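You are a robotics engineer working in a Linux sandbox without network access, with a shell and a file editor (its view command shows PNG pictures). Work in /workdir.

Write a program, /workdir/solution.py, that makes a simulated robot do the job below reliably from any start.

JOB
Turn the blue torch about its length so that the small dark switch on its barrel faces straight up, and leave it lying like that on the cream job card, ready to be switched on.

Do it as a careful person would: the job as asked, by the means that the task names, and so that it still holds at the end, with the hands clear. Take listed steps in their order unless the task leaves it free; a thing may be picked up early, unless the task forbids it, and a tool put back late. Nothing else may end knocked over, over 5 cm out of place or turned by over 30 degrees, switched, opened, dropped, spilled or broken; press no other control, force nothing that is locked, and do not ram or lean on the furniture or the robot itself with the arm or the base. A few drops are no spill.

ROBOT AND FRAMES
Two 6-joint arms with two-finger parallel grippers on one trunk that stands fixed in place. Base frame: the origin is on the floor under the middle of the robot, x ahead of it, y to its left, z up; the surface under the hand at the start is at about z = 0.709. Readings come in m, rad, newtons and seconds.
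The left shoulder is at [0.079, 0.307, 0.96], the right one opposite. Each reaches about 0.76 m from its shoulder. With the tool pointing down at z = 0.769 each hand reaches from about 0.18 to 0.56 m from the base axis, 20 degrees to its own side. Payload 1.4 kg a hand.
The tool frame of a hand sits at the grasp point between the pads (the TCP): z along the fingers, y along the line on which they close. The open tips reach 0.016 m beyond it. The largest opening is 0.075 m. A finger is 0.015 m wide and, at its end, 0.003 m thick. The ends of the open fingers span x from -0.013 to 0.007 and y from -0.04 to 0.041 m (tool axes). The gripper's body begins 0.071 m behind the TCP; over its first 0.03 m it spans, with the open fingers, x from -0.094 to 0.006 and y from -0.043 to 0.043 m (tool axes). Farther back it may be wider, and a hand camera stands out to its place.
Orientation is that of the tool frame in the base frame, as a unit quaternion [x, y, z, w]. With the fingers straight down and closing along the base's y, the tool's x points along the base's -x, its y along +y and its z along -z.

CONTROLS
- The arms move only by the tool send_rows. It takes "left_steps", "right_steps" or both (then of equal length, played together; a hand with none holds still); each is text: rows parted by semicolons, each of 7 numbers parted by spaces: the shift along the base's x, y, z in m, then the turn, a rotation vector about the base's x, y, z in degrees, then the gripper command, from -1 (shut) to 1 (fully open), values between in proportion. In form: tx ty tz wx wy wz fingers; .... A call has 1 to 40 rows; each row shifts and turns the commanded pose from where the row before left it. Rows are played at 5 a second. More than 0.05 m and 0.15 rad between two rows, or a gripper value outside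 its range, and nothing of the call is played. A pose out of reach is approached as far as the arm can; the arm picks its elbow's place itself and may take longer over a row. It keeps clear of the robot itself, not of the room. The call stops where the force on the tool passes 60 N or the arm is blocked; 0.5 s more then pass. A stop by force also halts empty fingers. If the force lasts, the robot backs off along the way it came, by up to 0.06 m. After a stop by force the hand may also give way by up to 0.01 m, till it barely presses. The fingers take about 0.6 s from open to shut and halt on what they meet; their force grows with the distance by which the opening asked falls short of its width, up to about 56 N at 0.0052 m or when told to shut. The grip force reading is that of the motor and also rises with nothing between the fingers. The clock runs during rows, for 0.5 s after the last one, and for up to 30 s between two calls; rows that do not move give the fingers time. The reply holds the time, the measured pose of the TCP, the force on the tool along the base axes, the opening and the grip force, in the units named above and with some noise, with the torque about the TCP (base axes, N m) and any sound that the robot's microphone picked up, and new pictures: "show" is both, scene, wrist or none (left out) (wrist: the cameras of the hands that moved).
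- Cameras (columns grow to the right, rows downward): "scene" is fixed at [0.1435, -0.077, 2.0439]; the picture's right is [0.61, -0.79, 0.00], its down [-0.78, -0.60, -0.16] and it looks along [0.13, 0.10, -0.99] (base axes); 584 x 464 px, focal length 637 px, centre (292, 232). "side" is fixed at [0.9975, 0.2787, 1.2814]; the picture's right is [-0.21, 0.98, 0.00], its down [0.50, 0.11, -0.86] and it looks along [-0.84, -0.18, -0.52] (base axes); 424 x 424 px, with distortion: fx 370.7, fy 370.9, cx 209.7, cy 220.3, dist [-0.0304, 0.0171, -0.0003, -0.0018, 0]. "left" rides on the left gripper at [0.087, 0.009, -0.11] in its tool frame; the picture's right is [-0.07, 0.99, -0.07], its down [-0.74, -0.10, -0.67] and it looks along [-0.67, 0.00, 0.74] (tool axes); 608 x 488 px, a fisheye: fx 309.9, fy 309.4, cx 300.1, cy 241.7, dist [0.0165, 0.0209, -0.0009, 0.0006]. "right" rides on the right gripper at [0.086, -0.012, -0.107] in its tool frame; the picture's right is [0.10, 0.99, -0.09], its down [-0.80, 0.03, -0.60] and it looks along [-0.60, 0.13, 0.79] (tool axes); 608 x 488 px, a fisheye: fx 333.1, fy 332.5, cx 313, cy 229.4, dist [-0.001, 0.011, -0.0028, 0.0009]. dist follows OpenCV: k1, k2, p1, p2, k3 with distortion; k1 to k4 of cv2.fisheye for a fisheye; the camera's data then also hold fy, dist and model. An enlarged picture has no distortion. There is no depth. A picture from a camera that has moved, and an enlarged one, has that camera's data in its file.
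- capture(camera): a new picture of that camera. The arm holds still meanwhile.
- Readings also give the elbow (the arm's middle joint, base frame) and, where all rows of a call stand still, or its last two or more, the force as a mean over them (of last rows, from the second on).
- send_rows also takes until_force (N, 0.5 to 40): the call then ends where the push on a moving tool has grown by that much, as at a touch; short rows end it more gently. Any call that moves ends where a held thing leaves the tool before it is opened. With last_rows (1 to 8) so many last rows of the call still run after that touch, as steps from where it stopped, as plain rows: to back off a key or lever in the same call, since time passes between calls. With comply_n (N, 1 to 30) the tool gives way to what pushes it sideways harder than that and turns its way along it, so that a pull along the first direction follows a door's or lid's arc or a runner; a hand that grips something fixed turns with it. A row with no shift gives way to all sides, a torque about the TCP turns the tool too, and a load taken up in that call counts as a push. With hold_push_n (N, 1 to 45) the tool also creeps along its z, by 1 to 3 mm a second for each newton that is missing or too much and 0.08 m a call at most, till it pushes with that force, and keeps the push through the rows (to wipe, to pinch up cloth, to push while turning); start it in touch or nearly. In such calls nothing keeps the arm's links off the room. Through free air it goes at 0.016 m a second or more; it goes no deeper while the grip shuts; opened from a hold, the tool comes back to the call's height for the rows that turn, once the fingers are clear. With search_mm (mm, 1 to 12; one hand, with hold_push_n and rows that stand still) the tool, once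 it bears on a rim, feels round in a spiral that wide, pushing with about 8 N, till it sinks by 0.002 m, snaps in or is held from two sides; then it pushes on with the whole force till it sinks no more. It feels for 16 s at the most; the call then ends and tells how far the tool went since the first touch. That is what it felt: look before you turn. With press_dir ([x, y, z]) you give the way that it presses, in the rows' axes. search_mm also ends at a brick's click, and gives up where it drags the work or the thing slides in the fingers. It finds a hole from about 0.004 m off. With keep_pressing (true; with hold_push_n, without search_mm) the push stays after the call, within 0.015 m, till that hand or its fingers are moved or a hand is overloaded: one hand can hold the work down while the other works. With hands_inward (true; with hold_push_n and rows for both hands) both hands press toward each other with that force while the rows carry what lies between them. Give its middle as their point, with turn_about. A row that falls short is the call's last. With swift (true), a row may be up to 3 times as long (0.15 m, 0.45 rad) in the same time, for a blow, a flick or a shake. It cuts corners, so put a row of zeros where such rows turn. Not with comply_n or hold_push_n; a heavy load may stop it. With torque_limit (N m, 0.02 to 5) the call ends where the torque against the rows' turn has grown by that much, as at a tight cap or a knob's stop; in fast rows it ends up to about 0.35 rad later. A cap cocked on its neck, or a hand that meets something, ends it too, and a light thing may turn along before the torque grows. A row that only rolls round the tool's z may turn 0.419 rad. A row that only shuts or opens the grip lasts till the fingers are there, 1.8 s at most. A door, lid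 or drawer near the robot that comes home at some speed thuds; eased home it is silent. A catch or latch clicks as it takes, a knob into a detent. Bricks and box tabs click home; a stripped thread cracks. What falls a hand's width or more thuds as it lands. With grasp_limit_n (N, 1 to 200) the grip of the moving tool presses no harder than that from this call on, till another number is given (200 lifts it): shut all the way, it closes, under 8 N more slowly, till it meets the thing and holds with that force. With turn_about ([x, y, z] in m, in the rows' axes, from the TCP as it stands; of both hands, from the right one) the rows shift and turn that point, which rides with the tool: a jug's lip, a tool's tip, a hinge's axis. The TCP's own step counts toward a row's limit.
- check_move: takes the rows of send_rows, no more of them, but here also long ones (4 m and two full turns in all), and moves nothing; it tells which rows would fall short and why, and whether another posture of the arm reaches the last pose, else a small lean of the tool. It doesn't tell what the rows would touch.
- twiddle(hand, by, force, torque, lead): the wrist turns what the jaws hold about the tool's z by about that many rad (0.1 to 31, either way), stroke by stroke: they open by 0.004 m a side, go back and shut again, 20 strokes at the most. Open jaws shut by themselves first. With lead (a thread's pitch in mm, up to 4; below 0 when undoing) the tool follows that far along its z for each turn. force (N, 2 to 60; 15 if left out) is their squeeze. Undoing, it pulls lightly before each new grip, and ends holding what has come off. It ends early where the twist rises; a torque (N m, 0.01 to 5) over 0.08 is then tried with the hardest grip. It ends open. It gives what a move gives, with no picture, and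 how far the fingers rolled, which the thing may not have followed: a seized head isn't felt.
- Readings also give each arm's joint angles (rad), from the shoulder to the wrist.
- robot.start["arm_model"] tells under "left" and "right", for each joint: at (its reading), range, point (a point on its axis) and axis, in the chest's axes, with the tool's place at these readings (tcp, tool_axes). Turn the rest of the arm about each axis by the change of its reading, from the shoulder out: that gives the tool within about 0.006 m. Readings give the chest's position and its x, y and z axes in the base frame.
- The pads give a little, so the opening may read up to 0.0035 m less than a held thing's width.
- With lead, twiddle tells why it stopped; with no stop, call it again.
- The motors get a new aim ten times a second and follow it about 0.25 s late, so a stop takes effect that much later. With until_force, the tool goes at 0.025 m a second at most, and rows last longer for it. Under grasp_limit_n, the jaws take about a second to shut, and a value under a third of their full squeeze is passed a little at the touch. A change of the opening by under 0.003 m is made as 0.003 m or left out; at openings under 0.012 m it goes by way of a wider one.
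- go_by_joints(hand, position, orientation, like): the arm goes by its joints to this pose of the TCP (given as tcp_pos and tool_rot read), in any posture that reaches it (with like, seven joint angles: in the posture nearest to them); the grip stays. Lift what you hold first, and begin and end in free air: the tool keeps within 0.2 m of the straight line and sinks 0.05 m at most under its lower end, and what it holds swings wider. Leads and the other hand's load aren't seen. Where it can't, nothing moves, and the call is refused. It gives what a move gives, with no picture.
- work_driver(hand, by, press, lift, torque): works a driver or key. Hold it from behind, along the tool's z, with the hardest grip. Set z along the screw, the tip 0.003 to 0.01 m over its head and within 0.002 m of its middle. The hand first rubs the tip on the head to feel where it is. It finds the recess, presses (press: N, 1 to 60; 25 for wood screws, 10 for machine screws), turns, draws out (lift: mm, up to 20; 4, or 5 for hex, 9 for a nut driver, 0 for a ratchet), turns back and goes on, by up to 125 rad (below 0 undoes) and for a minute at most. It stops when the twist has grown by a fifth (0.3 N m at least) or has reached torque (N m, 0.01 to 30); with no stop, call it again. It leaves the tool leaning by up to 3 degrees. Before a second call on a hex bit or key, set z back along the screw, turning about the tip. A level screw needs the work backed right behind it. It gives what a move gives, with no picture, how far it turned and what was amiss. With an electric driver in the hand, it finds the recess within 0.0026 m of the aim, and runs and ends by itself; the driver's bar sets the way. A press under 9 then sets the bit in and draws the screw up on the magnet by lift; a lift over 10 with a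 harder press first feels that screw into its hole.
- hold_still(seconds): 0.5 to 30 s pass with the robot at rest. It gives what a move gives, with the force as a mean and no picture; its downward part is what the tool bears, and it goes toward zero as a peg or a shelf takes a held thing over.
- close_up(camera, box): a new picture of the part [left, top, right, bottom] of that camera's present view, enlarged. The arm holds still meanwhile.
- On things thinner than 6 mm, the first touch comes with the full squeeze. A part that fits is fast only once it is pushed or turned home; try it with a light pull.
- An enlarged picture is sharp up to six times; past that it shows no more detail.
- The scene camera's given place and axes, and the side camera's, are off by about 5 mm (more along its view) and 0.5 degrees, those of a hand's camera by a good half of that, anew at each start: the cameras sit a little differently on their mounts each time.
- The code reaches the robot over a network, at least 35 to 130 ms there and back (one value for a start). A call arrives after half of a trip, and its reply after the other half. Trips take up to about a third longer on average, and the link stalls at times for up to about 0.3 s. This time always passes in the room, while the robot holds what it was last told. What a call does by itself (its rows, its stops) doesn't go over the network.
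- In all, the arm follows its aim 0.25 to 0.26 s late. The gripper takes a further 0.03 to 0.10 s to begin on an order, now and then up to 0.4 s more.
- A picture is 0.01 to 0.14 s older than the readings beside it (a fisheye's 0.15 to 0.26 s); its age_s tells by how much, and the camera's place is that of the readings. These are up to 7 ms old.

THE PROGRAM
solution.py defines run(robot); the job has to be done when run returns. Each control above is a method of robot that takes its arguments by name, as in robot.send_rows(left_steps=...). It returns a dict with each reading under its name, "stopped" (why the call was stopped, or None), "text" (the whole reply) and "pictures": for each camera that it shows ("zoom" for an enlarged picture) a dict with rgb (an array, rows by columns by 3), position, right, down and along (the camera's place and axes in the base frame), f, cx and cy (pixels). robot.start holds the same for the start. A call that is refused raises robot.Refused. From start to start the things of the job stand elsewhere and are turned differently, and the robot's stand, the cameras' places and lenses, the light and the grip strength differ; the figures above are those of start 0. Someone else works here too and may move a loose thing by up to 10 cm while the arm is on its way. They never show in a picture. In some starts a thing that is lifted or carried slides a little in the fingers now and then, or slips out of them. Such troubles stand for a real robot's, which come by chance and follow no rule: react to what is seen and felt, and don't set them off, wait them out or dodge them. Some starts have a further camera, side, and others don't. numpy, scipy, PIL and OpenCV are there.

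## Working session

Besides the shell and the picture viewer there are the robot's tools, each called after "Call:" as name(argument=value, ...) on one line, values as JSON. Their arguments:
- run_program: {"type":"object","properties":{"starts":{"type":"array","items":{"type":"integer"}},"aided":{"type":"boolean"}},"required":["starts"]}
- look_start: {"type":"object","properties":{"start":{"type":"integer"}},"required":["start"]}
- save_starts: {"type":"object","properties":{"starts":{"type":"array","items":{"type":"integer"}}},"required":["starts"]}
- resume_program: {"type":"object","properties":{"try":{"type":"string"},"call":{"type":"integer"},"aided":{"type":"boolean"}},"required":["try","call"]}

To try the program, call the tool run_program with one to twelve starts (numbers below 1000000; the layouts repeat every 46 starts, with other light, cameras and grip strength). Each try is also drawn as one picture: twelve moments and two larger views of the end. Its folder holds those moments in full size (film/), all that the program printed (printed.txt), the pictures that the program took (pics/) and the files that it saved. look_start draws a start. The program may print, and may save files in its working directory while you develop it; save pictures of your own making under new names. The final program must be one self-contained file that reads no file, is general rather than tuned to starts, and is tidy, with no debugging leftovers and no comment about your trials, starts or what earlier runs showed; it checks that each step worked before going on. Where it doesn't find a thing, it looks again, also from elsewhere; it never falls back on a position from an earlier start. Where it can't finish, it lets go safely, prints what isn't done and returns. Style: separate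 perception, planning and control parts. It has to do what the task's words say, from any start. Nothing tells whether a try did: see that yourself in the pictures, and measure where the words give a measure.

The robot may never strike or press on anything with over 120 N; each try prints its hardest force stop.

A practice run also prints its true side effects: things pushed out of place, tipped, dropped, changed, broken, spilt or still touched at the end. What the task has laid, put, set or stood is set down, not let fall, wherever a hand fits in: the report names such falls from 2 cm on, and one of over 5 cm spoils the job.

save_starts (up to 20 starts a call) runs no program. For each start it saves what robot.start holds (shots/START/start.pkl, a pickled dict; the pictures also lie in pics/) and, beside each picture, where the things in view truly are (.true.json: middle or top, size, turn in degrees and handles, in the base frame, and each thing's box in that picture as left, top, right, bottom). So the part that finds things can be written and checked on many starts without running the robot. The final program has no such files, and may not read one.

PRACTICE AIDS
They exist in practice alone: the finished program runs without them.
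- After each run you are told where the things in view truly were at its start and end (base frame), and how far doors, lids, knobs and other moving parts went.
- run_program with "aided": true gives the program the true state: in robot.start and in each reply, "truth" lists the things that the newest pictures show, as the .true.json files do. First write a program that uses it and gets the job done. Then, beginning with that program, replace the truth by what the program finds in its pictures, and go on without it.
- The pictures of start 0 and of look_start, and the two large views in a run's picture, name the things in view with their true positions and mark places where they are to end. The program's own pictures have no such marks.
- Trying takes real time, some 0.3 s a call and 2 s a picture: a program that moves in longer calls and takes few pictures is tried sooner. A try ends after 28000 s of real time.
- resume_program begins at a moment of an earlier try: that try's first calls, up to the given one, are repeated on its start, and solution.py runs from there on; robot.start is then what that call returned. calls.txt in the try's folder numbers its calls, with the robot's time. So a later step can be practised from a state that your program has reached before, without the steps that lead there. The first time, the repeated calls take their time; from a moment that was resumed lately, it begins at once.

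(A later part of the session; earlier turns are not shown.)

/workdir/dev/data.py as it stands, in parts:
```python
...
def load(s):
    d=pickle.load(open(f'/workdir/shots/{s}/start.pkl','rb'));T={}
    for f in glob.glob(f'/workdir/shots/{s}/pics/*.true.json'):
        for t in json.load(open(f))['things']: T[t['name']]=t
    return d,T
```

Call:
run_program(starts=[14,0,15,16,17,18,19,20,22,23,25,26], aided=true)

```text
start 14: the program ran to its end; ended at 421 s after 279 calls; force stops 0; side effects: none; picture: runs/026_start14/film.png
truly, at the start (base frame, m): torch middle [0.727, 0.108, 0.813], turned 178.0 degrees; job card middle [0.583, -0.094, 0.787], turned 67.0 degrees
truly, at the end (base frame, m): torch middle [0.602, -0.109, 0.814], turned 23.0 degrees; job card middle [0.579, -0.095, 0.788], turned 66.0 degrees; feed handwheel middle [0.429, -0.747, 0.892], turned to 0.0 degrees (shut -720.0, open 720.0); spark-out knob middle [0.316, -0.822, 1.008], turned to 0.0 degrees (shut 0.0, open 180.0)
truly, parts that move: feed handwheel turns from -720 (shut) to 720 (open) degrees: 0 at the start, 0 to 0 on the way, 0 at the end; dog thumb screw turns from 0 (shut) to 810 (open) degrees: 0 at the start, 0 to 0 on the way, 0 at the end; spark-out knob turns from 0 (shut) to 180 (open) degrees: 0 at the start, 0 to 0 on the way, 0 at the end; dog screw stem slides from -1 (shut) to 3 (open) mm: -0 at the start, -0 to -0 on the way, -0 at the end

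start 0: the program ran to its end; ended at 542 s after 371 calls; force stops 0; side effects: none; picture: runs/026_start0/film.png
truly, at the start (base frame, m): torch middle [0.427, -0.002, 0.733], turned 173.0 degrees; job card middle [0.282, -0.188, 0.709], turned -5.0 degrees; steel shaft stand middle [0.513, 0.395, 0.728], turned 152.0 degrees; shaft blank middle [0.59, -0.33, 0.881], turned 171.0 degrees; felt wiping pad middle [0.543, 0.643, 0.72]; shaft blank middle [0.591, -0.364, 0.875], turned -16.0 degrees; shaft blank middle [0.598, -0.373, 0.881], turned -13.0 degrees; shaft blank middle [0.602, -0.371, 0.889], turned -8.0 degrees; shaft blank middle [0.591, -0.395, 0.875], turned -16.0 degrees; shaft blank middle [0.61, -0.361, 0.885], turned -6.0 degrees; red parts bin middle [0.6, 0.267, 0.735], turned 164.0 degrees; comparator plunger middle [0.694, 0.469, 0.781], slid to -0.0 (shut 0.0, open 0.012); shaft blank middle [0.632, -0.331, 0.887], turned 177.0 degrees; shaft blank middle [0.605, -0.4, 0.882], turned -14.0 degrees; shaft blank middle [0.621, -0.373, 0.881], turned -10.0 degrees; driving dog middle [0.388, -0.472, 0.715], turned -170.0 degrees
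truly, at the end (base frame, m): torch middle [0.244, -0.184, 0.73], turned 143.0 degrees; job card middle [0.247, -0.188, 0.709], turned -6.0 degrees; driving dog middle [0.388, -0.472, 0.715], turned -170.0 degrees; shaft blank middle [0.59, -0.33, 0.881], turned 171.0 degrees; shaft blank middle [0.591, -0.364, 0.875], turned -16.0 degrees; shaft blank middle [0.591, -0.395, 0.875], turned -16.0 degrees; shaft blank middle [0.598, -0.373, 0.881], turned -13.0 degrees; shaft blank middle [0.602, -0.371, 0.889], turned -8.0 degrees; shaft blank middle [0.605, -0.4, 0.882], turned -14.0 degrees; steel shaft stand middle [0.513, 0.395, 0.728], turned 152.0 degrees; shaft blank middle [0.61, -0.361, 0.885], turned -6.0 degrees; shaft blank middle [0.621, -0.373, 0.881], turned -10.0 degrees; shaft blank middle [0.419, -0.6, 0.713], turned -180.0 degrees; shaft blank middle [0.632, -0.331, 0.887], turned 177.0 degrees; shaft blank middle [0.635, -0.365, 0.878], turned -16.0 degrees; shaft blank middle [0.637, -0.386, 0.881], turned -11.0 degrees
truly, parts that move: comparator plunger slides from 0 (shut) to 12 (open) mm: -0 at the start, -0 to -0 on the way, -0 at the end; dog thumb screw turns from 0 (shut) to 810 (open) degrees: 0 at the start, 0 to 0 on the way, 0 at the end; yellow gauge case lid turns from 0 (shut) to 110 (open) degrees: -0 at the start, -0 to -0 on the way, -0 at the end; dog screw stem slides from 0 (shut) to 3 (open) mm: 0 at the start, 0 to 0 on the way, 0 at the end

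start 15: the program ran to its end; ended at 188 s after 117 calls; force stops 0; side effects: none; picture: runs/026_start15/film.png
truly, at the start (base frame, m): torch middle [0.45, 0.059, 0.823], turned -177.0 degrees; job card middle [0.395, -0.074, 0.8], turned -114.0 degrees; shaft blank middle [0.484, 0.135, 0.808], turned -88.0 degrees; steel shaft stand middle [0.572, 0.585, 0.819], turned 164.0 degrees; dark green tray middle [0.503, 0.193, 0.815], turned -178.0 degrees; red parts bin middle [0.634, 0.431, 0.827], turned -168.0 degrees
truly, at the end (base frame, m): torch middle [0.373, -0.064, 0.824], turned -158.0 degrees; job card middle [0.399, -0.076, 0.8], turned -114.0 degrees; dark green tray middle [0.503, 0.193, 0.815], turned -178.0 degrees; shaft blank middle [0.484, 0.135, 0.808], turned -88.0 degrees; driving dog middle [0.572, -0.457, 0.806], turned -156.0 degrees; shaft blank middle [0.566, -0.57, 0.804], turned -173.0 degrees; dog thumb screw middle [0.609, -0.441, 0.806], turned to 0.0 degrees (shut 0.0, open 810.0); steel shaft stand middle [0.572, 0.585, 0.819], turned 164.0 degrees; red parts bin middle [0.634, 0.431, 0.827], turned -168.0 degrees; shaft blank middle [0.694, -0.303, 0.983], turned -8.0 degrees; shaft blank middle [0.698, -0.337, 0.983], turned -8.0 degrees; shaft blank middle [0.687, -0.266, 0.99], turned 179.0 degrees
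truly, parts that move: dog thumb screw turns from 0 (shut) to 810 (open) degrees: 0 at the start, 0 to 0 on the way, 0 at the end; yellow gauge case lid turns from 0 (shut) to 110 (open) degrees: -0 at the start, -0 to -0 on the way, -0 at the end; dog screw stem slides from -1 (shut) to 3 (open) mm: -0 at the start, -0 to -0 on the way, -0 at the end

start 16: the program ran to its end; ended at 468 s after 331 calls; force stops 0; side effects: none; picture: runs/026_start16/film.png
truly, at the start (base frame, m): torch middle [0.367, 0.035, 0.769], turned -178.0 degrees; job card middle [0.249, -0.136, 0.718], turned 28.0 degrees; shaft blank middle [0.541, -0.266, 0.884], turned 178.0 degrees; shaft blank middle [0.553, -0.252, 0.891], turned 176.0 degrees; shaft blank middle [0.364, 0.084, 0.726], turned -88.0 degrees; dark green tray middle [0.381, 0.136, 0.732], turned -178.0 degrees; driving dog middle [0.432, -0.362, 0.724], turned 151.0 degrees; dog thumb screw middle [0.464, -0.38, 0.724], turned to 0.0 degrees (shut 0.0, open 810.0); shaft blank middle [0.61, -0.321, 0.891], turned -14.0 degrees; shaft blank middle [0.638, -0.29, 0.886], turned -12.0 degrees; shaft blank middle [0.638, -0.322, 0.884], turned -14.0 degrees; shaft blank middle [0.648, -0.316, 0.891], turned -17.0 degrees; shaft blank middle [0.642, -0.34, 0.884], turned -13.0 degrees; shaft blank middle [0.664, -0.341, 0.884], turned -11.0 degrees; ground shaft middle [0.672, -0.351, 0.845], turned 179.0 degrees; red parts bin middle [0.52, 0.333, 0.744], turned -169.0 degrees
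truly, at the end (base frame, m): torch middle [0.268, -0.152, 0.741], turned -109.0 degrees; job card middle [0.246, -0.135, 0.718], turned 28.0 degrees; steel shaft stand middle [0.441, 0.424, 0.737], turned -169.0 degrees; shaft blank middle [0.541, -0.266, 0.884], turned 178.0 degrees; driving dog middle [0.432, -0.362, 0.724], turned 151.0 degrees; shaft blank middle [0.553, -0.252, 0.891], turned 176.0 degrees; dog thumb screw middle [0.464, -0.38, 0.724], turned to 0.0 degrees (shut 0.0, open 810.0); shaft blank middle [0.427, -0.52, 0.722], turned -177.0 degrees; shaft blank middle [0.61, -0.321, 0.891], turned -14.0 degrees; red parts bin middle [0.52, 0.333, 0.744], turned -169.0 degrees; dark green tray middle [0.381, 0.136, 0.732], turned -178.0 degrees; shaft blank middle [0.638, -0.322, 0.884], turned -14.0 degrees; shaft blank middle [0.642, -0.34, 0.884], turned -13.0 degrees; shaft blank middle [0.638, -0.29, 0.886], turned -12.0 degrees; shaft blank middle [0.364, 0.084, 0.726], turned -88.0 degrees; shaft blank middle [0.648, -0.316, 0.891], turned -17.0 degrees
truly, parts that move: dog thumb screw turns from 0 (shut) to 810 (open) degrees: 0 at the start, 0 to 0 on the way, 0 at the end; yellow gauge case lid turns from 0 (shut) to 110 (open) degrees: -0 at the start, -0 to -0 on the way, -0 at the end; dog screw stem slides from 0 (shut) to 3 (open) mm: 0 at the start, 0 to 0 on the way, 0 at the end

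start 17: the program ran to its end; ended at 254 s after 172 calls; force stops 0; side effects: none; picture: runs/026_start17/film.png
truly, at the start (base frame, m): torch middle [0.351, 0.065, 0.713], turned -180.0 degrees; job card middle [0.31, -0.203, 0.69], turned -52.0 degrees; shaft blank middle [0.336, 0.104, 0.697], turned -88.0 degrees; dark green tray middle [0.353, 0.153, 0.704], turned -178.0 degrees; shaft blank middle [0.544, -0.213, 0.856], turned 179.0 degrees; shaft blank middle [0.55, -0.246, 0.85], turned -8.0 degrees; shaft blank middle [0.561, -0.251, 0.863], turned 0.0 degrees; shaft blank middle [0.557, -0.254, 0.856], turned -4.0 degrees; shaft blank middle [0.554, -0.275, 0.85], turned -8.0 degrees; shaft blank middle [0.567, -0.24, 0.86], turned 2.0 degrees; shaft blank middle [0.567, -0.278, 0.857], turned -6.0 degrees; shaft blank middle [0.563, -0.293, 0.85], turned -10.0 degrees; shaft blank middle [0.579, -0.25, 0.856], turned -2.0 degrees; shaft blank middle [0.584, -0.209, 0.862], turned -175.0 degrees; shaft blank middle [0.58, -0.265, 0.85], turned -12.0 degrees; shaft blank middle [0.58, -0.307, 0.85], turned -14.0 degrees
truly, at the end (base frame, m): torch middle [0.298, -0.225, 0.71], turned 171.0 degrees; job card middle [0.312, -0.201, 0.69], turned -53.0 degrees; driving dog middle [0.382, -0.373, 0.695], turned 129.0 degrees; dog thumb screw middle [0.404, -0.4, 0.695], turned to 0.0 degrees (shut 0.0, open 810.0); shaft blank middle [0.554, -0.275, 0.85], turned -8.0 degrees; shaft blank middle [0.563, -0.293, 0.85], turned -10.0 degrees; shaft blank middle [0.55, -0.246, 0.85], turned -8.0 degrees; shaft blank middle [0.557, -0.254, 0.856], turned -4.0 degrees; shaft blank middle [0.567, -0.278, 0.857], turned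 -6.0 degrees; shaft blank middle [0.561, -0.251, 0.863], turned 0.0 degrees; shaft blank middle [0.544, -0.213, 0.856], turned 179.0 degrees; shaft blank middle [0.58, -0.307, 0.85], turned -14.0 degrees; shaft blank middle [0.567, -0.24, 0.86], turned 2.0 degrees; steel shaft stand middle [0.449, 0.476, 0.709], turned 137.0 degrees; red parts bin middle [0.466, 0.336, 0.714], turned -175.0 degrees; shaft blank middle [0.438, -0.478, 0.694], turned -173.0 degrees
truly, parts that move: dog thumb screw turns from 0 (shut) to 810 (open) degrees: 0 at the start, 0 to 0 on the way, 0 at the end; dog screw stem slides from 0 (shut) to 3 (open) mm: -0 at the start, -0 to -0 on the way, -0 at the end; yellow gauge case lid turns from 0 (shut) to 110 (open) degrees: -0 at the start, -0 to -0 on the way, -0 at the end

start 18: the program ran to its end; ended at 216 s after 126 calls; force stops 0; side effects: none; picture: runs/026_start18/film.png
truly, at the start (base frame, m): torch middle [0.355, 0.147, 0.733], turned 180.0 degrees; job card middle [0.292, -0.126, 0.708], turned 163.0 degrees; shaft blank middle [0.345, 0.177, 0.716], turned -90.0 degrees; dark green tray middle [0.364, 0.228, 0.722], turned 180.0 degrees; shaft blank middle [0.549, -0.168, 0.877], turned -12.0 degrees; shaft blank middle [0.553, -0.165, 0.885], turned -7.0 degrees; shaft blank middle [0.561, -0.155, 0.881], turned -5.0 degrees; shaft blank middle [0.571, -0.167, 0.877], turned -9.0 degrees; shaft blank middle [0.582, -0.126, 0.883], turned 177.0 degrees; shaft blank middle [0.571, -0.182, 0.871], turned -19.0 degrees; shaft blank middle [0.585, -0.159, 0.874], turned -15.0 degrees; shaft blank middle [0.592, -0.196, 0.877], turned -18.0 degrees; shaft blank middle [0.603, -0.086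, 0.871], turned 82.0 degrees; shaft blank middle [0.621, -0.167, 0.872], turned -16.0 degrees; shaft blank middle [0.619, -0.199, 0.871], turned -18.0 degrees; driving dog middle [0.393, -0.288, 0.714], turned 127.0 degrees
truly, at the end (base frame, m): torch middle [0.298, -0.104, 0.731], turned 121.0 degrees; job card middle [0.291, -0.128, 0.708], turned 163.0 degrees; driving dog middle [0.393, -0.288, 0.714], turned 127.0 degrees; steel shaft stand middle [0.371, 0.53, 0.726], turned 168.0 degrees; dog thumb screw middle [0.415, -0.317, 0.714], turned to 0.0 degrees (shut 0.0, open 810.0); shaft blank middle [0.438, -0.435, 0.712], turned -171.0 degrees; dark green tray middle [0.364, 0.227, 0.722], turned 180.0 degrees; shaft blank middle [0.345, 0.177, 0.716], turned -90.0 degrees; infeed lever middle [0.323, -0.729, 0.904], turned to 0.0 degrees (shut 0.0, open 50.0); feed handwheel middle [0.184, -0.685, 0.801], turned to 0.0 degrees (shut -720.0, open 720.0); shaft blank middle [0.549, -0.168, 0.877], turned -12.0 degrees; shaft blank middle [0.553, -0.165, 0.885], turned -7.0 degrees; feed rate knob middle [0.251, -0.749, 0.9], turned to 0.0 degrees (shut 0.0, open 180.0); shaft blank middle [0.571, -0.182, 0.871], turned -19.0 degrees; second dwell knob middle [0.382, -0.734, 0.9], turned to 0.0 degrees (shut 0.0, open 180.0); shaft blank middle [0.561, -0.155, 0.881], turned -5.0 degrees
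truly, parts that move: dog thumb screw turns from 0 (shut) to 810 (open) degrees: 0 at the start, 0 to 0 on the way, 0 at the end; dog screw stem slides from 0 (shut) to 3 (open) mm: -0 at the start, -0 to -0 on the way, -0 at the end; yellow gauge case lid turns from 0 (shut) to 110 (open) degrees: -0 at the start, -0 to -0 on the way, -0 at the end; infeed lever turns from 0 (shut) to 50 (open) degrees: 0 at the start, 0 to 0 on the way, 0 at the end; feed handwheel turns from -720 (shut) to 720 (open) degrees: 0 at the start, 0 to 0 on the way, 0 at the end; feed rate knob turns from 0 (shut) to 180 (open) degrees: 0 at the start, 0 to 0 on the way, 0 at the end; second dwell knob turns from 0 (shut) to 180 (open) degrees: 0 at the start, 0 to 0 on the way, 0 at the end

start 19: the program ran to its end; ended at 176 s after 113 calls; force stops 0; side effects: none; picture: runs/026_start19/film.png
truly, at the start (base frame, m): torch middle [0.512, 0.091, 0.858], turned -177.0 degrees; job card middle [0.578, -0.093, 0.801], turned 73.0 degrees; shaft blank middle [0.509, 0.146, 0.81], turned -87.0 degrees; dark green tray middle [0.528, 0.203, 0.817], turned -177.0 degrees; driving dog middle [0.609, -0.383, 0.807], turned -138.0 degrees; dog thumb screw middle [0.64, -0.356, 0.807], turned to 0.0 degrees (shut 0.0, open 810.0); shaft blank middle [0.743, -0.208, 0.985], turned -177.0 degrees
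truly, at the end (base frame, m): torch middle [0.557, -0.084, 0.826], turned -149.0 degrees; job card middle [0.583, -0.095, 0.801], turned 74.0 degrees; dark green tray middle [0.528, 0.203, 0.817], turned -177.0 degrees; shaft blank middle [0.509, 0.146, 0.81], turned -87.0 degrees; driving dog middle [0.609, -0.383, 0.807], turned -138.0 degrees; feed handwheel middle [0.351, -0.78, 0.906], turned to 0.0 degrees (shut -720.0, open 720.0); dog thumb screw middle [0.64, -0.356, 0.807], turned to 0.0 degrees (shut 0.0, open 810.0); shaft blank middle [0.643, -0.501, 0.805], turned -172.0 degrees
truly, parts that move: dog thumb screw turns from 0 (shut) to 810 (open) degrees: 0 at the start, 0 to 0 on the way, 0 at the end; dog screw stem slides from -1 (shut) to 3 (open) mm: -0 at the start, -0 to -0 on the way, -0 at the end; yellow gauge case lid turns from 0 (shut) to 110 (open) degrees: -0 at the start, -0 to -0 on the way, -0 at the end; feed handwheel turns from -720 (shut) to 720 (open) degrees: 0 at the start, 0 to 0 on the way, 0 at the end

start 20: the program ran to its end; ended at 354 s after 192 calls; force stops 0; side effects: none; picture: runs/026_start20/film.png
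truly, at the start (base frame, m): torch middle [0.723, 0.043, 0.83], turned 174.0 degrees; job card middle [0.586, -0.043, 0.804], turned -178.0 degrees
truly, at the end (base frame, m): torch middle [0.584, -0.07, 0.827], turned -138.0 degrees; job card middle [0.584, -0.04, 0.804], turned 179.0 degrees
truly, parts that move: yellow gauge case lid turns from 0 (shut) to 110 (open) degrees: -0 at the start, -0 to -0 on the way, -0 at the end

start 22: the program ran to its end; ended at 309 s after 221 calls; force stops 0; side effects: none; picture: runs/026_start22/film.png
truly, at the start (base frame, m): torch middle [0.589, 0.081, 0.735], turned -175.0 degrees; job card middle [0.571, -0.084, 0.709], turned -22.0 degrees; shaft blank middle [0.577, 0.112, 0.717], turned -85.0 degrees
truly, at the end (base frame, m): torch middle [0.566, -0.103, 0.732], turned -160.0 degrees; job card middle [0.572, -0.078, 0.709], turned -24.0 degrees; feed handwheel middle [0.354, -0.695, 0.804], turned to 0.0 degrees (shut -720.0, open 720.0); spark-out knob middle [0.258, -0.773, 0.91], turned to 0.0 degrees (shut 0.0, open 180.0); feed rate knob middle [0.416, -0.767, 0.905], turned to 0.0 degrees (shut 0.0, open 180.0); infeed lever middle [0.492, -0.753, 0.909], turned to 0.0 degrees (shut 0.0, open 50.0)
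truly, parts that move: feed handwheel turns from -720 (shut) to 720 (open) degrees: 0 at the start, 0 to 0 on the way, 0 at the end; infeed lever turns from 0 (shut) to 50 (open) degrees: 0 at the start, 0 to 0 on the way, 0 at the end; dog thumb screw turns from 0 (shut) to 810 (open) degrees: 0 at the start, 0 to 0 on the way, 0 at the end; dog screw stem slides from 0 (shut) to 3 (open) mm: 0 at the start, 0 to 0 on the way, 0 at the end; yellow gauge case lid turns from 0 (shut) to 110 (open) degrees: -0 at the start, -0 to -0 on the way, -0 at the end; spark-out knob turns from 0 (shut) to 180 (open) degrees: 0 at the start, 0 to 0 on the way, 0 at the end; feed rate knob turns from 0 (shut) to 180 (open) degrees: 0 at the start, 0 to 0 on the way, 0 at the end

start 23: the program ran to its end; ended at 204 s after 136 calls; force stops 0; side effects: none; picture: runs/026_start23/film.png
truly, at the start (base frame, m): torch middle [0.606, 0.076, 0.742], turned -135.0 degrees; job card middle [0.624, -0.08, 0.693], turned 139.0 degrees; dark green tray middle [0.55, 0.159, 0.707], turned -135.0 degrees; shaft blank middle [0.572, 0.11, 0.701], turned -45.0 degrees; red parts bin middle [0.508, 0.381, 0.718], turned -140.0 degrees; steel shaft stand middle [0.399, 0.47, 0.712], turned -161.0 degrees
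truly, at the end (base frame, m): torch middle [0.601, -0.097, 0.714], turned -179.0 degrees; job card middle [0.619, -0.079, 0.693], turned 137.0 degrees; steel shaft stand middle [0.399, 0.47, 0.712], turned -161.0 degrees; red parts bin middle [0.508, 0.381, 0.718], turned -140.0 degrees; comparator plunger middle [0.422, 0.636, 0.764], slid to -0.0 (shut 0.0, open 0.011); felt wiping pad middle [0.198, 0.638, 0.704]; green comparator button middle [0.447, 0.681, 0.819], slid to -0.0 (shut 0.0, open 0.003); comparator lever middle [0.495, 0.64, 0.801], turned to -0.0 degrees (shut 0.0, open 50.0); rubber stamp middle [0.261, 0.721, 0.73], turned -125.0 degrees
truly, parts that move: comparator plunger slides from 0 (shut) to 11 (open) mm: -0 at the start, -0 to -0 on the way, -0 at the end; green comparator button slides from 0 (shut) to 3 (open) mm: -0 at the start, -0 to -0 on the way, -0 at the end; comparator lever turns from 0 (shut) to 50 (open) degrees: -0 at the start, -0 to -0 on the way, -0 at the end; dog thumb screw turns from 0 (shut) to 810 (open) degrees: 0 at the start, 0 to 0 on the way, 0 at the end; yellow gauge case lid turns from 0 (shut) to 110 (open) degrees: -0 at the start, -0 to -0 on the way, -0 at the end; dog screw stem slides from 0 (shut) to 3 (open) mm: -0 at the start, -0 to -0 on the way, -0 at the end

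start 25: the program ran to its end; ended at 540 s after 527 calls; force stops 0; side effects: none; picture: runs/026_start25/film.png
truly, at the start (base frame, m): torch middle [0.354, -0.014, 0.77], turned 171.0 degrees; job card middle [0.225, -0.228, 0.717], turned 46.0 degrees; steel shaft stand middle [0.564, 0.422, 0.735], turned -155.0 degrees; shaft blank middle [0.519, -0.321, 0.883], turned -169.0 degrees; shaft blank middle [0.528, -0.305, 0.889], turned -171.0 degrees; red parts bin middle [0.59, 0.279, 0.743], turned 175.0 degrees; shaft blank middle [0.54, -0.337, 0.883], turned 2.0 degrees; shaft blank middle [0.552, -0.34, 0.897], turned 10.0 degrees; shaft blank middle [0.549, -0.344, 0.889], turned 5.0 degrees; shaft blank middle [0.557, -0.328, 0.894], turned 12.0 degrees; shaft blank middle [0.569, -0.293, 0.896], turned -165.0 degrees; shaft blank middle [0.549, -0.367, 0.883], turned 2.0 degrees; driving dog middle [0.356, -0.408, 0.723], turned -167.0 degrees; shaft blank middle [0.571, -0.336, 0.889], turned 8.0 degrees; shaft blank middle [0.564, -0.367, 0.89], turned 4.0 degrees; dog thumb screw middle [0.392, -0.4, 0.723], turned to 0.0 degrees (shut 0.0, open 810.0)
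truly, at the end (base frame, m): torch middle [0.195, -0.238, 0.74], turned -104.0 degrees; job card middle [0.197, -0.233, 0.717], turned 43.0 degrees; shaft blank middle [0.519, -0.321, 0.883], turned -169.0 degrees; driving dog middle [0.356, -0.408, 0.723], turned -167.0 degrees; shaft blank middle [0.528, -0.305, 0.889], turned -171.0 degrees; shaft blank middle [0.54, -0.337, 0.883], turned 2.0 degrees; shaft blank middle [0.549, -0.344, 0.889], turned 5.0 degrees; shaft blank middle [0.549, -0.367, 0.883], turned 2.0 degrees; shaft blank middle [0.552, -0.34, 0.897], turned 10.0 degrees; shaft blank middle [0.557, -0.328, 0.894], turned 12.0 degrees; shaft blank middle [0.564, -0.367, 0.89], turned 4.0 degrees; shaft blank middle [0.571, -0.336, 0.889], turned 8.0 degrees; shaft blank middle [0.376, -0.547, 0.721], turned 178.0 degrees; shaft blank middle [0.569, -0.293, 0.896], turned -165.0 degrees; shaft blank middle [0.582, -0.324, 0.886], turned 2.0 degrees; shaft blank middle [0.59, -0.344, 0.889], turned 7.0 degrees
truly, parts that move: dog thumb screw turns from 0 (shut) to 810 (open) degrees: 0 at the start, 0 to 0 on the way, 0 at the end; dog screw stem slides from 0 (shut) to 3 (open) mm: -0 at the start, -0 to -0 on the way, -0 at the end; yellow gauge case lid turns from 0 (shut) to 110 (open) degrees: -0 at the start, -0 to -0 on the way, -0 at the end

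start 26: the program ran to its end; ended at 320 s after 215 calls; force stops 0; side effects: none; picture: runs/026_start26/film.png
truly, at the start (base frame, m): torch middle [0.412, 0.086, 0.789], turned 179.0 degrees; job card middle [0.492, -0.067, 0.767], turned 122.0 degrees; steel shaft stand middle [0.517, 0.507, 0.787], turned 169.0 degrees; red parts bin middle [0.587, 0.384, 0.796], turned -146.0 degrees; shaft blank middle [0.413, 0.113, 0.776], turned 84.0 degrees; felt wiping pad middle [0.562, 0.767, 0.778]; driving dog middle [0.464, -0.391, 0.773], turned -153.0 degrees; dog thumb screw middle [0.499, -0.373, 0.773], turned to 0.0 degrees (shut 0.0, open 810.0); dark green tray middle [0.434, 0.156, 0.783], turned 179.0 degrees; comparator plunger middle [0.73, 0.588, 0.844], slid to -0.0 (shut 0.0, open 0.012)
truly, at the end (base frame, m): torch middle [0.472, -0.079, 0.789], turned 166.0 degrees; job card middle [0.496, -0.065, 0.767], turned 122.0 degrees; driving dog middle [0.464, -0.391, 0.773], turned -153.0 degrees; dog thumb screw middle [0.499, -0.373, 0.773], turned to 0.0 degrees (shut 0.0, open 810.0); steel shaft stand middle [0.517, 0.507, 0.787], turned 169.0 degrees; shaft blank middle [0.48, -0.56, 0.771], turned -177.0 degrees; dark green tray middle [0.434, 0.156, 0.783], turned 179.0 degrees; shaft blank middle [0.413, 0.113, 0.776], turned 84.0 degrees; red parts bin middle [0.587, 0.384, 0.796], turned -146.0 degrees; feed handwheel middle [0.176, -0.798, 0.868], turned to 0.0 degrees (shut -720.0, open 720.0)
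truly, parts that move: dog thumb screw turns from 0 (shut) to 810 (open) degrees: 0 at the start, 0 to 0 on the way, 0 at the end; comparator plunger slides from 0 (shut) to 12 (open) mm: -0 at the start, -0 to -0 on the way, -0 at the end; yellow gauge case lid turns from 0 (shut) to 110 (open) degrees: -0 at the start, -0 to -0 on the way, -0 at the end; dog screw stem slides from -1 (shut) to 3 (open) mm: -0 at the start, -0 to -0 on the way, -0 at the end; feed handwheel turns from -720 (shut) to 720 (open) degrees: 0 at the start, 0 to 0 on the way, 0 at the end
```

```bash
cd /workdir/dev; python summ.py 026; grep -h "^clock" ../runs/026_*/printed.txt | cut -c1-70 | paste - - 
```

```text
0 r-2:rest21 <slip> ~ <slip> r-10/18:(1>18) ~ <slip> ~ r-10/18:(0>18) r-10:(-5>-18) r-6/-18:rest-18 => ('right', '-18.4', '36') ['Not done: the switch does not face straight up.']
14 l50/18H:rest19 ~ ~ r-26/18:(3>18) r-26/18:(2>18) r-26/18:(1>2) => ('scene', '0.8', '16') DONE
15 r26:rest21 r18/18:(1>2) => ('scene', '6.1', '16') DONE
16 <slip> r18:rest126 ~ r-10/18:rest51 ~ r-10/18:rest23 r-10/18:(3>18) r-10/-18:(3>18) r-10/-18:(1>1) => ('scene', '-1.3', '19') DONE
17 r-2:rest21 r-2/18:(2>18) r-2/-18:(2>2) => ('scene', '-1.6', '20') DONE
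18 r18:rest21 r-2/18:(1>3) => ('scene', '4.4', '15') DONE
19 r46:rest20 r34/18:(2>3) => ('scene', '6.0', '15') DONE
20 l50/-18H:rest18 ~ <slip> r38/18:(2>3) => ('scene', '-2.8', '21') DONE
22 r50:rest19 r22/18:(2>18) r22/-18:(2>18) r22/-18:(1>1) => ('scene', '0.3', '19') DONE
23 r46:rest20 r34/18:(2>2) => ('scene', '-1.2', '20') DONE
25 r-6:rest20 r-10/18:(2>18) r-10:(1>18) r-10:(1>18) r14/18:rest-20 r14/18:rest-21 r2/18:rest-21 ~ r-10/18:rest-19 ~ r-10/18:rest-20 <no grasp on the torch is within reach.> <no grasp on the torch is within reach.> <no grasp on the torch is within reach.> <no grasp on the torch is within reach.> <no grasp on the torch is within reach.> <no grasp on the torch is within reach.> <no grasp on the torch is within reach.> <no grasp on the torch is within reach.> <no grasp on the torch is within reach.> => ('scene', '-20.3', '36') ['Not done: the switch does not face straight up.']
26 r22:rest-163 r26/-18:rest-125 r42/-18:rest-11 r42/-18:(2>4) => ('scene', '-2.9', '22') DONE
clock 541.9 cpu 27 real 476 views 55 moves 302	clock 420.4 cpu 25 real 363 views 43 moves 224
clock 187.9 cpu 14 real 165 views 21 moves 93	clock 468.0 cpu 28 real 408 views 48 moves 269
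clock 253.6 cpu 15 real 225 views 29 moves 137	clock 215.4 cpu 15 real 185 views 23 moves 100
clock 176.1 cpu 11 real 157 views 21 moves 89	clock 353.5 cpu 23 real 290 views 41 moves 144
clock 308.7 cpu 19 real 281 views 31 moves 183	clock 204.3 cpu 12 real 179 views 22 moves 111
clock 520.8 cpu 39 real 496 views 63 moves 317	clock 319.7 cpu 21 real 292 views 32 moves 175
```

```bash
cd /workdir/dev; cat > t_drift.py <<'E'
import sys,pickle,numpy as np
for a in sys.argv[1:]:
    run,s=a.split(':')
    L=pickle.load(open(f'/workdir/runs/{run}_start{s}/log.pkl','rb'))
    prev=None;out=[];pk=None
    for m in L['moves']:
        c=m.get('card')
        if c is None: continue
        p=np.array(c['centre'][:2])
        if prev is not None and np.abs(p-prev).max()>0.0005:
            k='/'.join(b for b in m['by'] if b not in('_follow','glide','new','_send'))
            d=np.round((p-prev)*1e3).astype(int)
            if out and out[-1][1]==k and m['clock']-out[-1][0]<15: out[-1][2]=out[-1][2]+d
            else: out.append([m['clock'],k,d])
        prev=p
    print(a,' | '.join(f"{t:.0f} {k} {d[0]},{d[1]}" for t,k,d in out))
E
python t_drift.py 026:0 026:25 026:16 026:26 026:14 026:22; grep -v -E "settle|  add|hold \[0. 0. 0.\]" ../runs/026_start25/printed.txt | cut -c1-150 | head -64
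```

```text
026:0 109 creep -1,-1 | 133 creep -2,1 | 141 shut/pick -1,1 | 145 settle -12,1 | 175 creep -3,0 | 179 shut/pick -3,0 | 180 settle 0,1 | 201 carry 1,10 | 230 creep 1,4 | 238 shut/pick 0,2 | 240 settle 0,-1 | 269 drag -5,-13 | 278 relax 0,-1 | 279 open_to/unclasp/put_down -1,-1 | 310 carry 1,0 | 317 chock -1,-1 | 379 creep 1,7 | 386 shut/pick 1,2 | 388 settle 0,1 | 412 drag -1,-8 | 420 relax 1,0 | 421 open_to/unclasp/put_down -1,-1 | 467 drag -7,-12 | 481 open_to/unclasp/put_down 1,4 | 483 withdraw 0,1 | 504 creep 0,0 | 513 shut/pick -1,-1 | 528 creep -2,0 | 531 relax 1,0 | 533 open_to/unclasp/put_down -2,5
026:25 119 creep -2,-4 | 179 drag -2,1 | 182 open_to/unclasp/put_down 0,1 | 208 shut/pick -1,0 | 237 drag -2,4 | 267 shut/pick -1,1 | 296 drag -4,3 | 345 creep -1,0 | 347 relax 1,-1 | 377 shut/pick -1,0 | 388 creep -2,0 | 414 shut/pick -1,1 | 426 creep -4,-3 | 454 shut/pick -1,0 | 468 creep -2,-3 | 471 open_to/unclasp/put_down 1,-1 | 493 shut/pick -1,1 | 506 creep -6,-5 | 509 open_to/unclasp/put_down 1,0
026:16 218 shut/pick -1,0 | 249 creep -3,-1 | 324 drag 0,1 | 381 drag -1,1 | 407 shut/pick 2,-1 | 428 drag 0,1
026:26 283 drag 4,2
026:14 270 drag -1,0 | 333 relax -2,-1 | 390 relax -1,0
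026:22 91 creep 3,0 | 126 settle -3,0 | 157 drag 4,4 | 160 relax -1,0 | 161 open_to/unclasp/put_down 1,0 | 185 settle -2,0 | 248 settle -1,0 | 276 drag 0,1 | 278 relax 0,1
[5] v3 side torch [ 0.353 -0.01   0.765] yaw -8.3 pitch 3.2 roll 20.2 | err [-0.9  4.5 -5.2] 0.7 tilt 0  
survey bench 0.7144 L 0.1718 [0.144  0.1024] | err card [-2.7  3.2 -2.6] size [1.  1.4] L 0.993
[50] v9 right torch [ 0.36  -0.011  0.764] yaw -8.0 pitch 3.1 roll 19.2 | err [ 5.6  3.1 -5.8] 1.0 tilt 0  
survey bench 0.7138 L 0.1721 [0.1441 0.1023] | err card [ 4.3  1.  -3.2] size [1.1 1.3] L 0.995
   right [ 0.3 -0.4  0.6 -2.1  0.8  0.4] [-0.   2.2 -1.4] [-0.1 -0.2 -0.2]
grasp right pitch -6 lean 0 flip False at 0.46 cost 28.2 open False
[56] v10 right torch [ 0.357 -0.01   0.766] yaw -7.9 pitch 3.4 roll 20.5 | err [ 2.9  4.1 -3.7] 1.1 tilt 0  sc 0.99
[59] v11 right torch [ 0.357 -0.01   0.767] yaw -7.8 pitch 3.6 roll 20.4 | err [ 2.9  4.2 -3.1] 1.2 tilt 0  sc 0.99
      creep [-1.6 -0.7 -1.1] F [-1.3, -1.5, 0.9] w 0.0350 [0.747, 0.793]
      shut 0.178 L F [-2.5, -2.3, 1.4] w 0.0306
[76] v12 right torch [ 0.358 -0.009  0.782] yaw -7.5 pitch 3.6 roll 21.0 | err [ 1.7  4.2 -3. ] 0.5 tilt 1  sc 0.93
      v12 right card True [ 0.228 -0.228  0.714] -133.5 | err [ 2.5 -0.1 -3.2]
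  place edge None cost 28.0 [ 0.223 -0.243  0.734] yaw 72.5 pitch 3.0 roll 18.0 
[103] v13 right torch [ 0.223 -0.241  0.781] yaw 71.9 pitch 3.5 roll 20.4 | err [ 3.2 -0.1 -7. ] 0.9 tilt 2  sc 0.90
      v13 right card True [ 0.228 -0.228  0.714] -134.2 | err [ 3.1  0.2 -3.2]
      creep [-0.2  0.2  0.8] F [1.1, -1.3, -0.1] w 0.0306 [0.722, 0.772]
      creep [-0.7 -3.5 34. ] F [-0.9, -0.8, 8.4] w 0.0306 [0.717, 0.763]
      relax F [1.8, -0.2, 1.2] w 0.0306 tilt 0
      v14 right card True [ 0.226 -0.231  0.714] -133.6 | err [ 2.6  0.6 -3.2]
[128] v14 right torch [ 0.223 -0.246  0.733] yaw 71.4 pitch 2.1 roll 20.1 | err [ 2.5  1.2 -6.9] 0.4 tilt 0  sc 1.00
grasp right pitch -10 lean 18 flip False at 0.46 cost 5.9 open True
[132] v15 right torch [ 0.221 -0.247  0.734] yaw 70.8 pitch 2.3 roll 19.4 | err [ 1.2  0.1 -5.8] -0.2 tilt 0  sc 0.99
[136] v16 right torch [ 0.221 -0.246  0.735] yaw 71.4 pitch 2.9 roll 19.1 | err [ 1.2  1.  -4.8] 0.4 tilt 0  sc 0.98
      creep [-0.2 -0.1  0.1] F [-1.0, -1.7, 0.9] w 0.0436 [0.717, 0.763]
      shut 0.171 L F [1.0, -0.4, 1.2] w 0.0294
[151] v17 right torch [ 0.221 -0.243  0.752] yaw 72.4 pitch 4.3 roll 17.5 | err [ 0.8 -0.3 -6.7] 1.4 tilt 2  sc 0.84
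      v17 right card True [ 0.224 -0.232  0.714] -133.8 | err [ 1.5 -0.1 -3.2]
  place edge -1 cost 5.2 [ 0.258 -0.248  0.735] yaw 66.2 pitch 2.0 roll -1.7 
[157] v18 right torch [ 0.256 -0.249  0.755] yaw 65.7 pitch 3.2 roll -2.2 | err [ 3.3 -0.1 -6.3] -0.3 tilt 20  sc 0.79
      v18 right card True [ 0.225 -0.232  0.714] -133.7 | err [ 1.5  0.3 -3.2]
      creep [ 0.1 -0.4  0.4] F [0.1, 0.3, -0.4] w 0.0294 [0.71, 0.775]
      drag [-1.2 -1.8 -0.3] F [0.8, -1.4, 1.4] w 0.0294 tilt 20
      relax F [3.8, 2.1, -0.3] w 0.0294 tilt 20
      v19 right card True [ 0.224 -0.23   0.714] -134.3 | err [ 2.5  0.3 -3.2]
[186] v19 right torch [ 0.252 -0.249  0.733] yaw 66.0 pitch 2.5 roll -20.1 | err [ 4.5  0.2 -6.5] -1.0 tilt 36  sc 1.00
   ! check_move None ["right hand would fall short: row 1, 2 (row 1: the arm would meet the robot's body; short by 0.006 m and 0.052 rad; another post
grasp right pitch -10 lean 0 flip False at 0.46 cost 14.2 open True
[190] v20 right torch [ 0.252 -0.25   0.734] yaw 65.7 pitch 2.6 roll -19.9 | err [ 4.5 -0.7 -6.3] -1.3 tilt 36  sc 0.99
[196] v21 right torch [ 0.252 -0.25   0.734] yaw 65.7 pitch 3.1 roll -20.9 | err [ 4.4 -0.7 -5.7] -1.3 tilt 36  sc 0.98
      creep [-1.5 -1.1  1. ] F [-2.7, -0.3, 1.5] w 0.0440 [0.707, 0.773]
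      shut 0.178 L F [0.2, 1.4, 0.7] w 0.0306
[212] v22 right torch [ 0.254 -0.248  0.754] yaw 65.5 pitch 3.4 roll -21.4 | err [ 4.7 -1.3 -5.8] -1.5 tilt 36  sc 0.83
      v22 right card True [ 0.222 -0.229  0.714] -134.7 | err [ 1.8  0.5 -3.2]
  place edge -1 cost 14.0 [ 0.255 -0.246  0.735] yaw 65.3 pitch 2.0 roll -1.4 
[218] v23 right torch [ 0.255 -0.246  0.753] yaw 66.4 pitch 4.4 roll -3.6 | err [ 1.6 -1.1 -6.9] 0.4 tilt 20  sc 0.84
      v23 right card True [ 0.22  -0.229  0.714] -134.8 | err [-0.1  1.2 -3.2]
      creep [ 0.4 -0.4  0.3] F [-1.1, 1.1, -0.1] w 0.0306 [0.71, 0.773]
      drag [ 0.5 -0.4  0.3] F [3.3, -1.0, -0.3] w 0.0306 tilt 19
      relax F [2.4, 0.2, -1.0] w 0.0306 tilt 19
      v24 right card True [ 0.22  -0.227  0.714] -135.5 | err [ 1.9 -0.6 -3.2]
[246] v24 right torch [ 0.248 -0.246  0.734] yaw 64.9 pitch 2.9 roll -22.1 | err [ 3.4 -0.8 -5.6] -1.1 tilt 36  sc 0.93
grasp right pitch -10 lean 0 flip False at 0.46 cost 15.2 open True
[250] v25 right torch [ 0.249 -0.245  0.734] yaw 65.4 pitch 2.6 roll -20.0 | err [ 3.8  0.3 -6.5] -0.6 tilt 36  sc 0.99
[254] v26 right torch [ 0.249 -0.246  0.734] yaw 65.2 pitch 3.0 roll -20.8 | err [ 4.  -0.5 -5.9] -0.8 tilt 36  sc 0.97
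      creep [-0.5 -0.8  0.7] F [-1.0, 0.1, 1.1] w 0.0436 [0.707, 0.773]
      shut 0.178 L F [-1.7, 0.9, 1.5] w 0.0307
[271] v27 right torch [ 0.25  -0.244  0.755] yaw 65.1 pitch 4.1 roll -21.3 | err [ 3.6 -1.  -5.5] -0.9 tilt 36  sc 0.83
      v27 right card True [ 0.219 -0.225  0.714] -135.8 | err [ 1.6  0.  -3.2]
  place edge -1 cost 15.3 [ 0.233 -0.24   0.735] yaw 87.2 pitch 2.0 roll -1.0 
[280] v28 right torch [ 0.232 -0.24   0.754] yaw 87.8 pitch 4.1 roll -3.2 | err [ 1.9 -1.  -6.1] 0.8 tilt 20  sc 0.89
      v28 right card True [ 0.218 -0.227  0.714] -136.0 | err [ 1.5 -1.6 -3.2]
      creep [1.3 0.1 0.3] F [-2.1, 0.1, -1.0] w 0.0307 [0.711, 0.774]
      drag [-1.7  0.2  0.3] F [1.4, 0.3, -1.4] w 0.0307 tilt 19
      relax F [-0.5, -1.4, -2.3] w 0.0307 tilt 19
```

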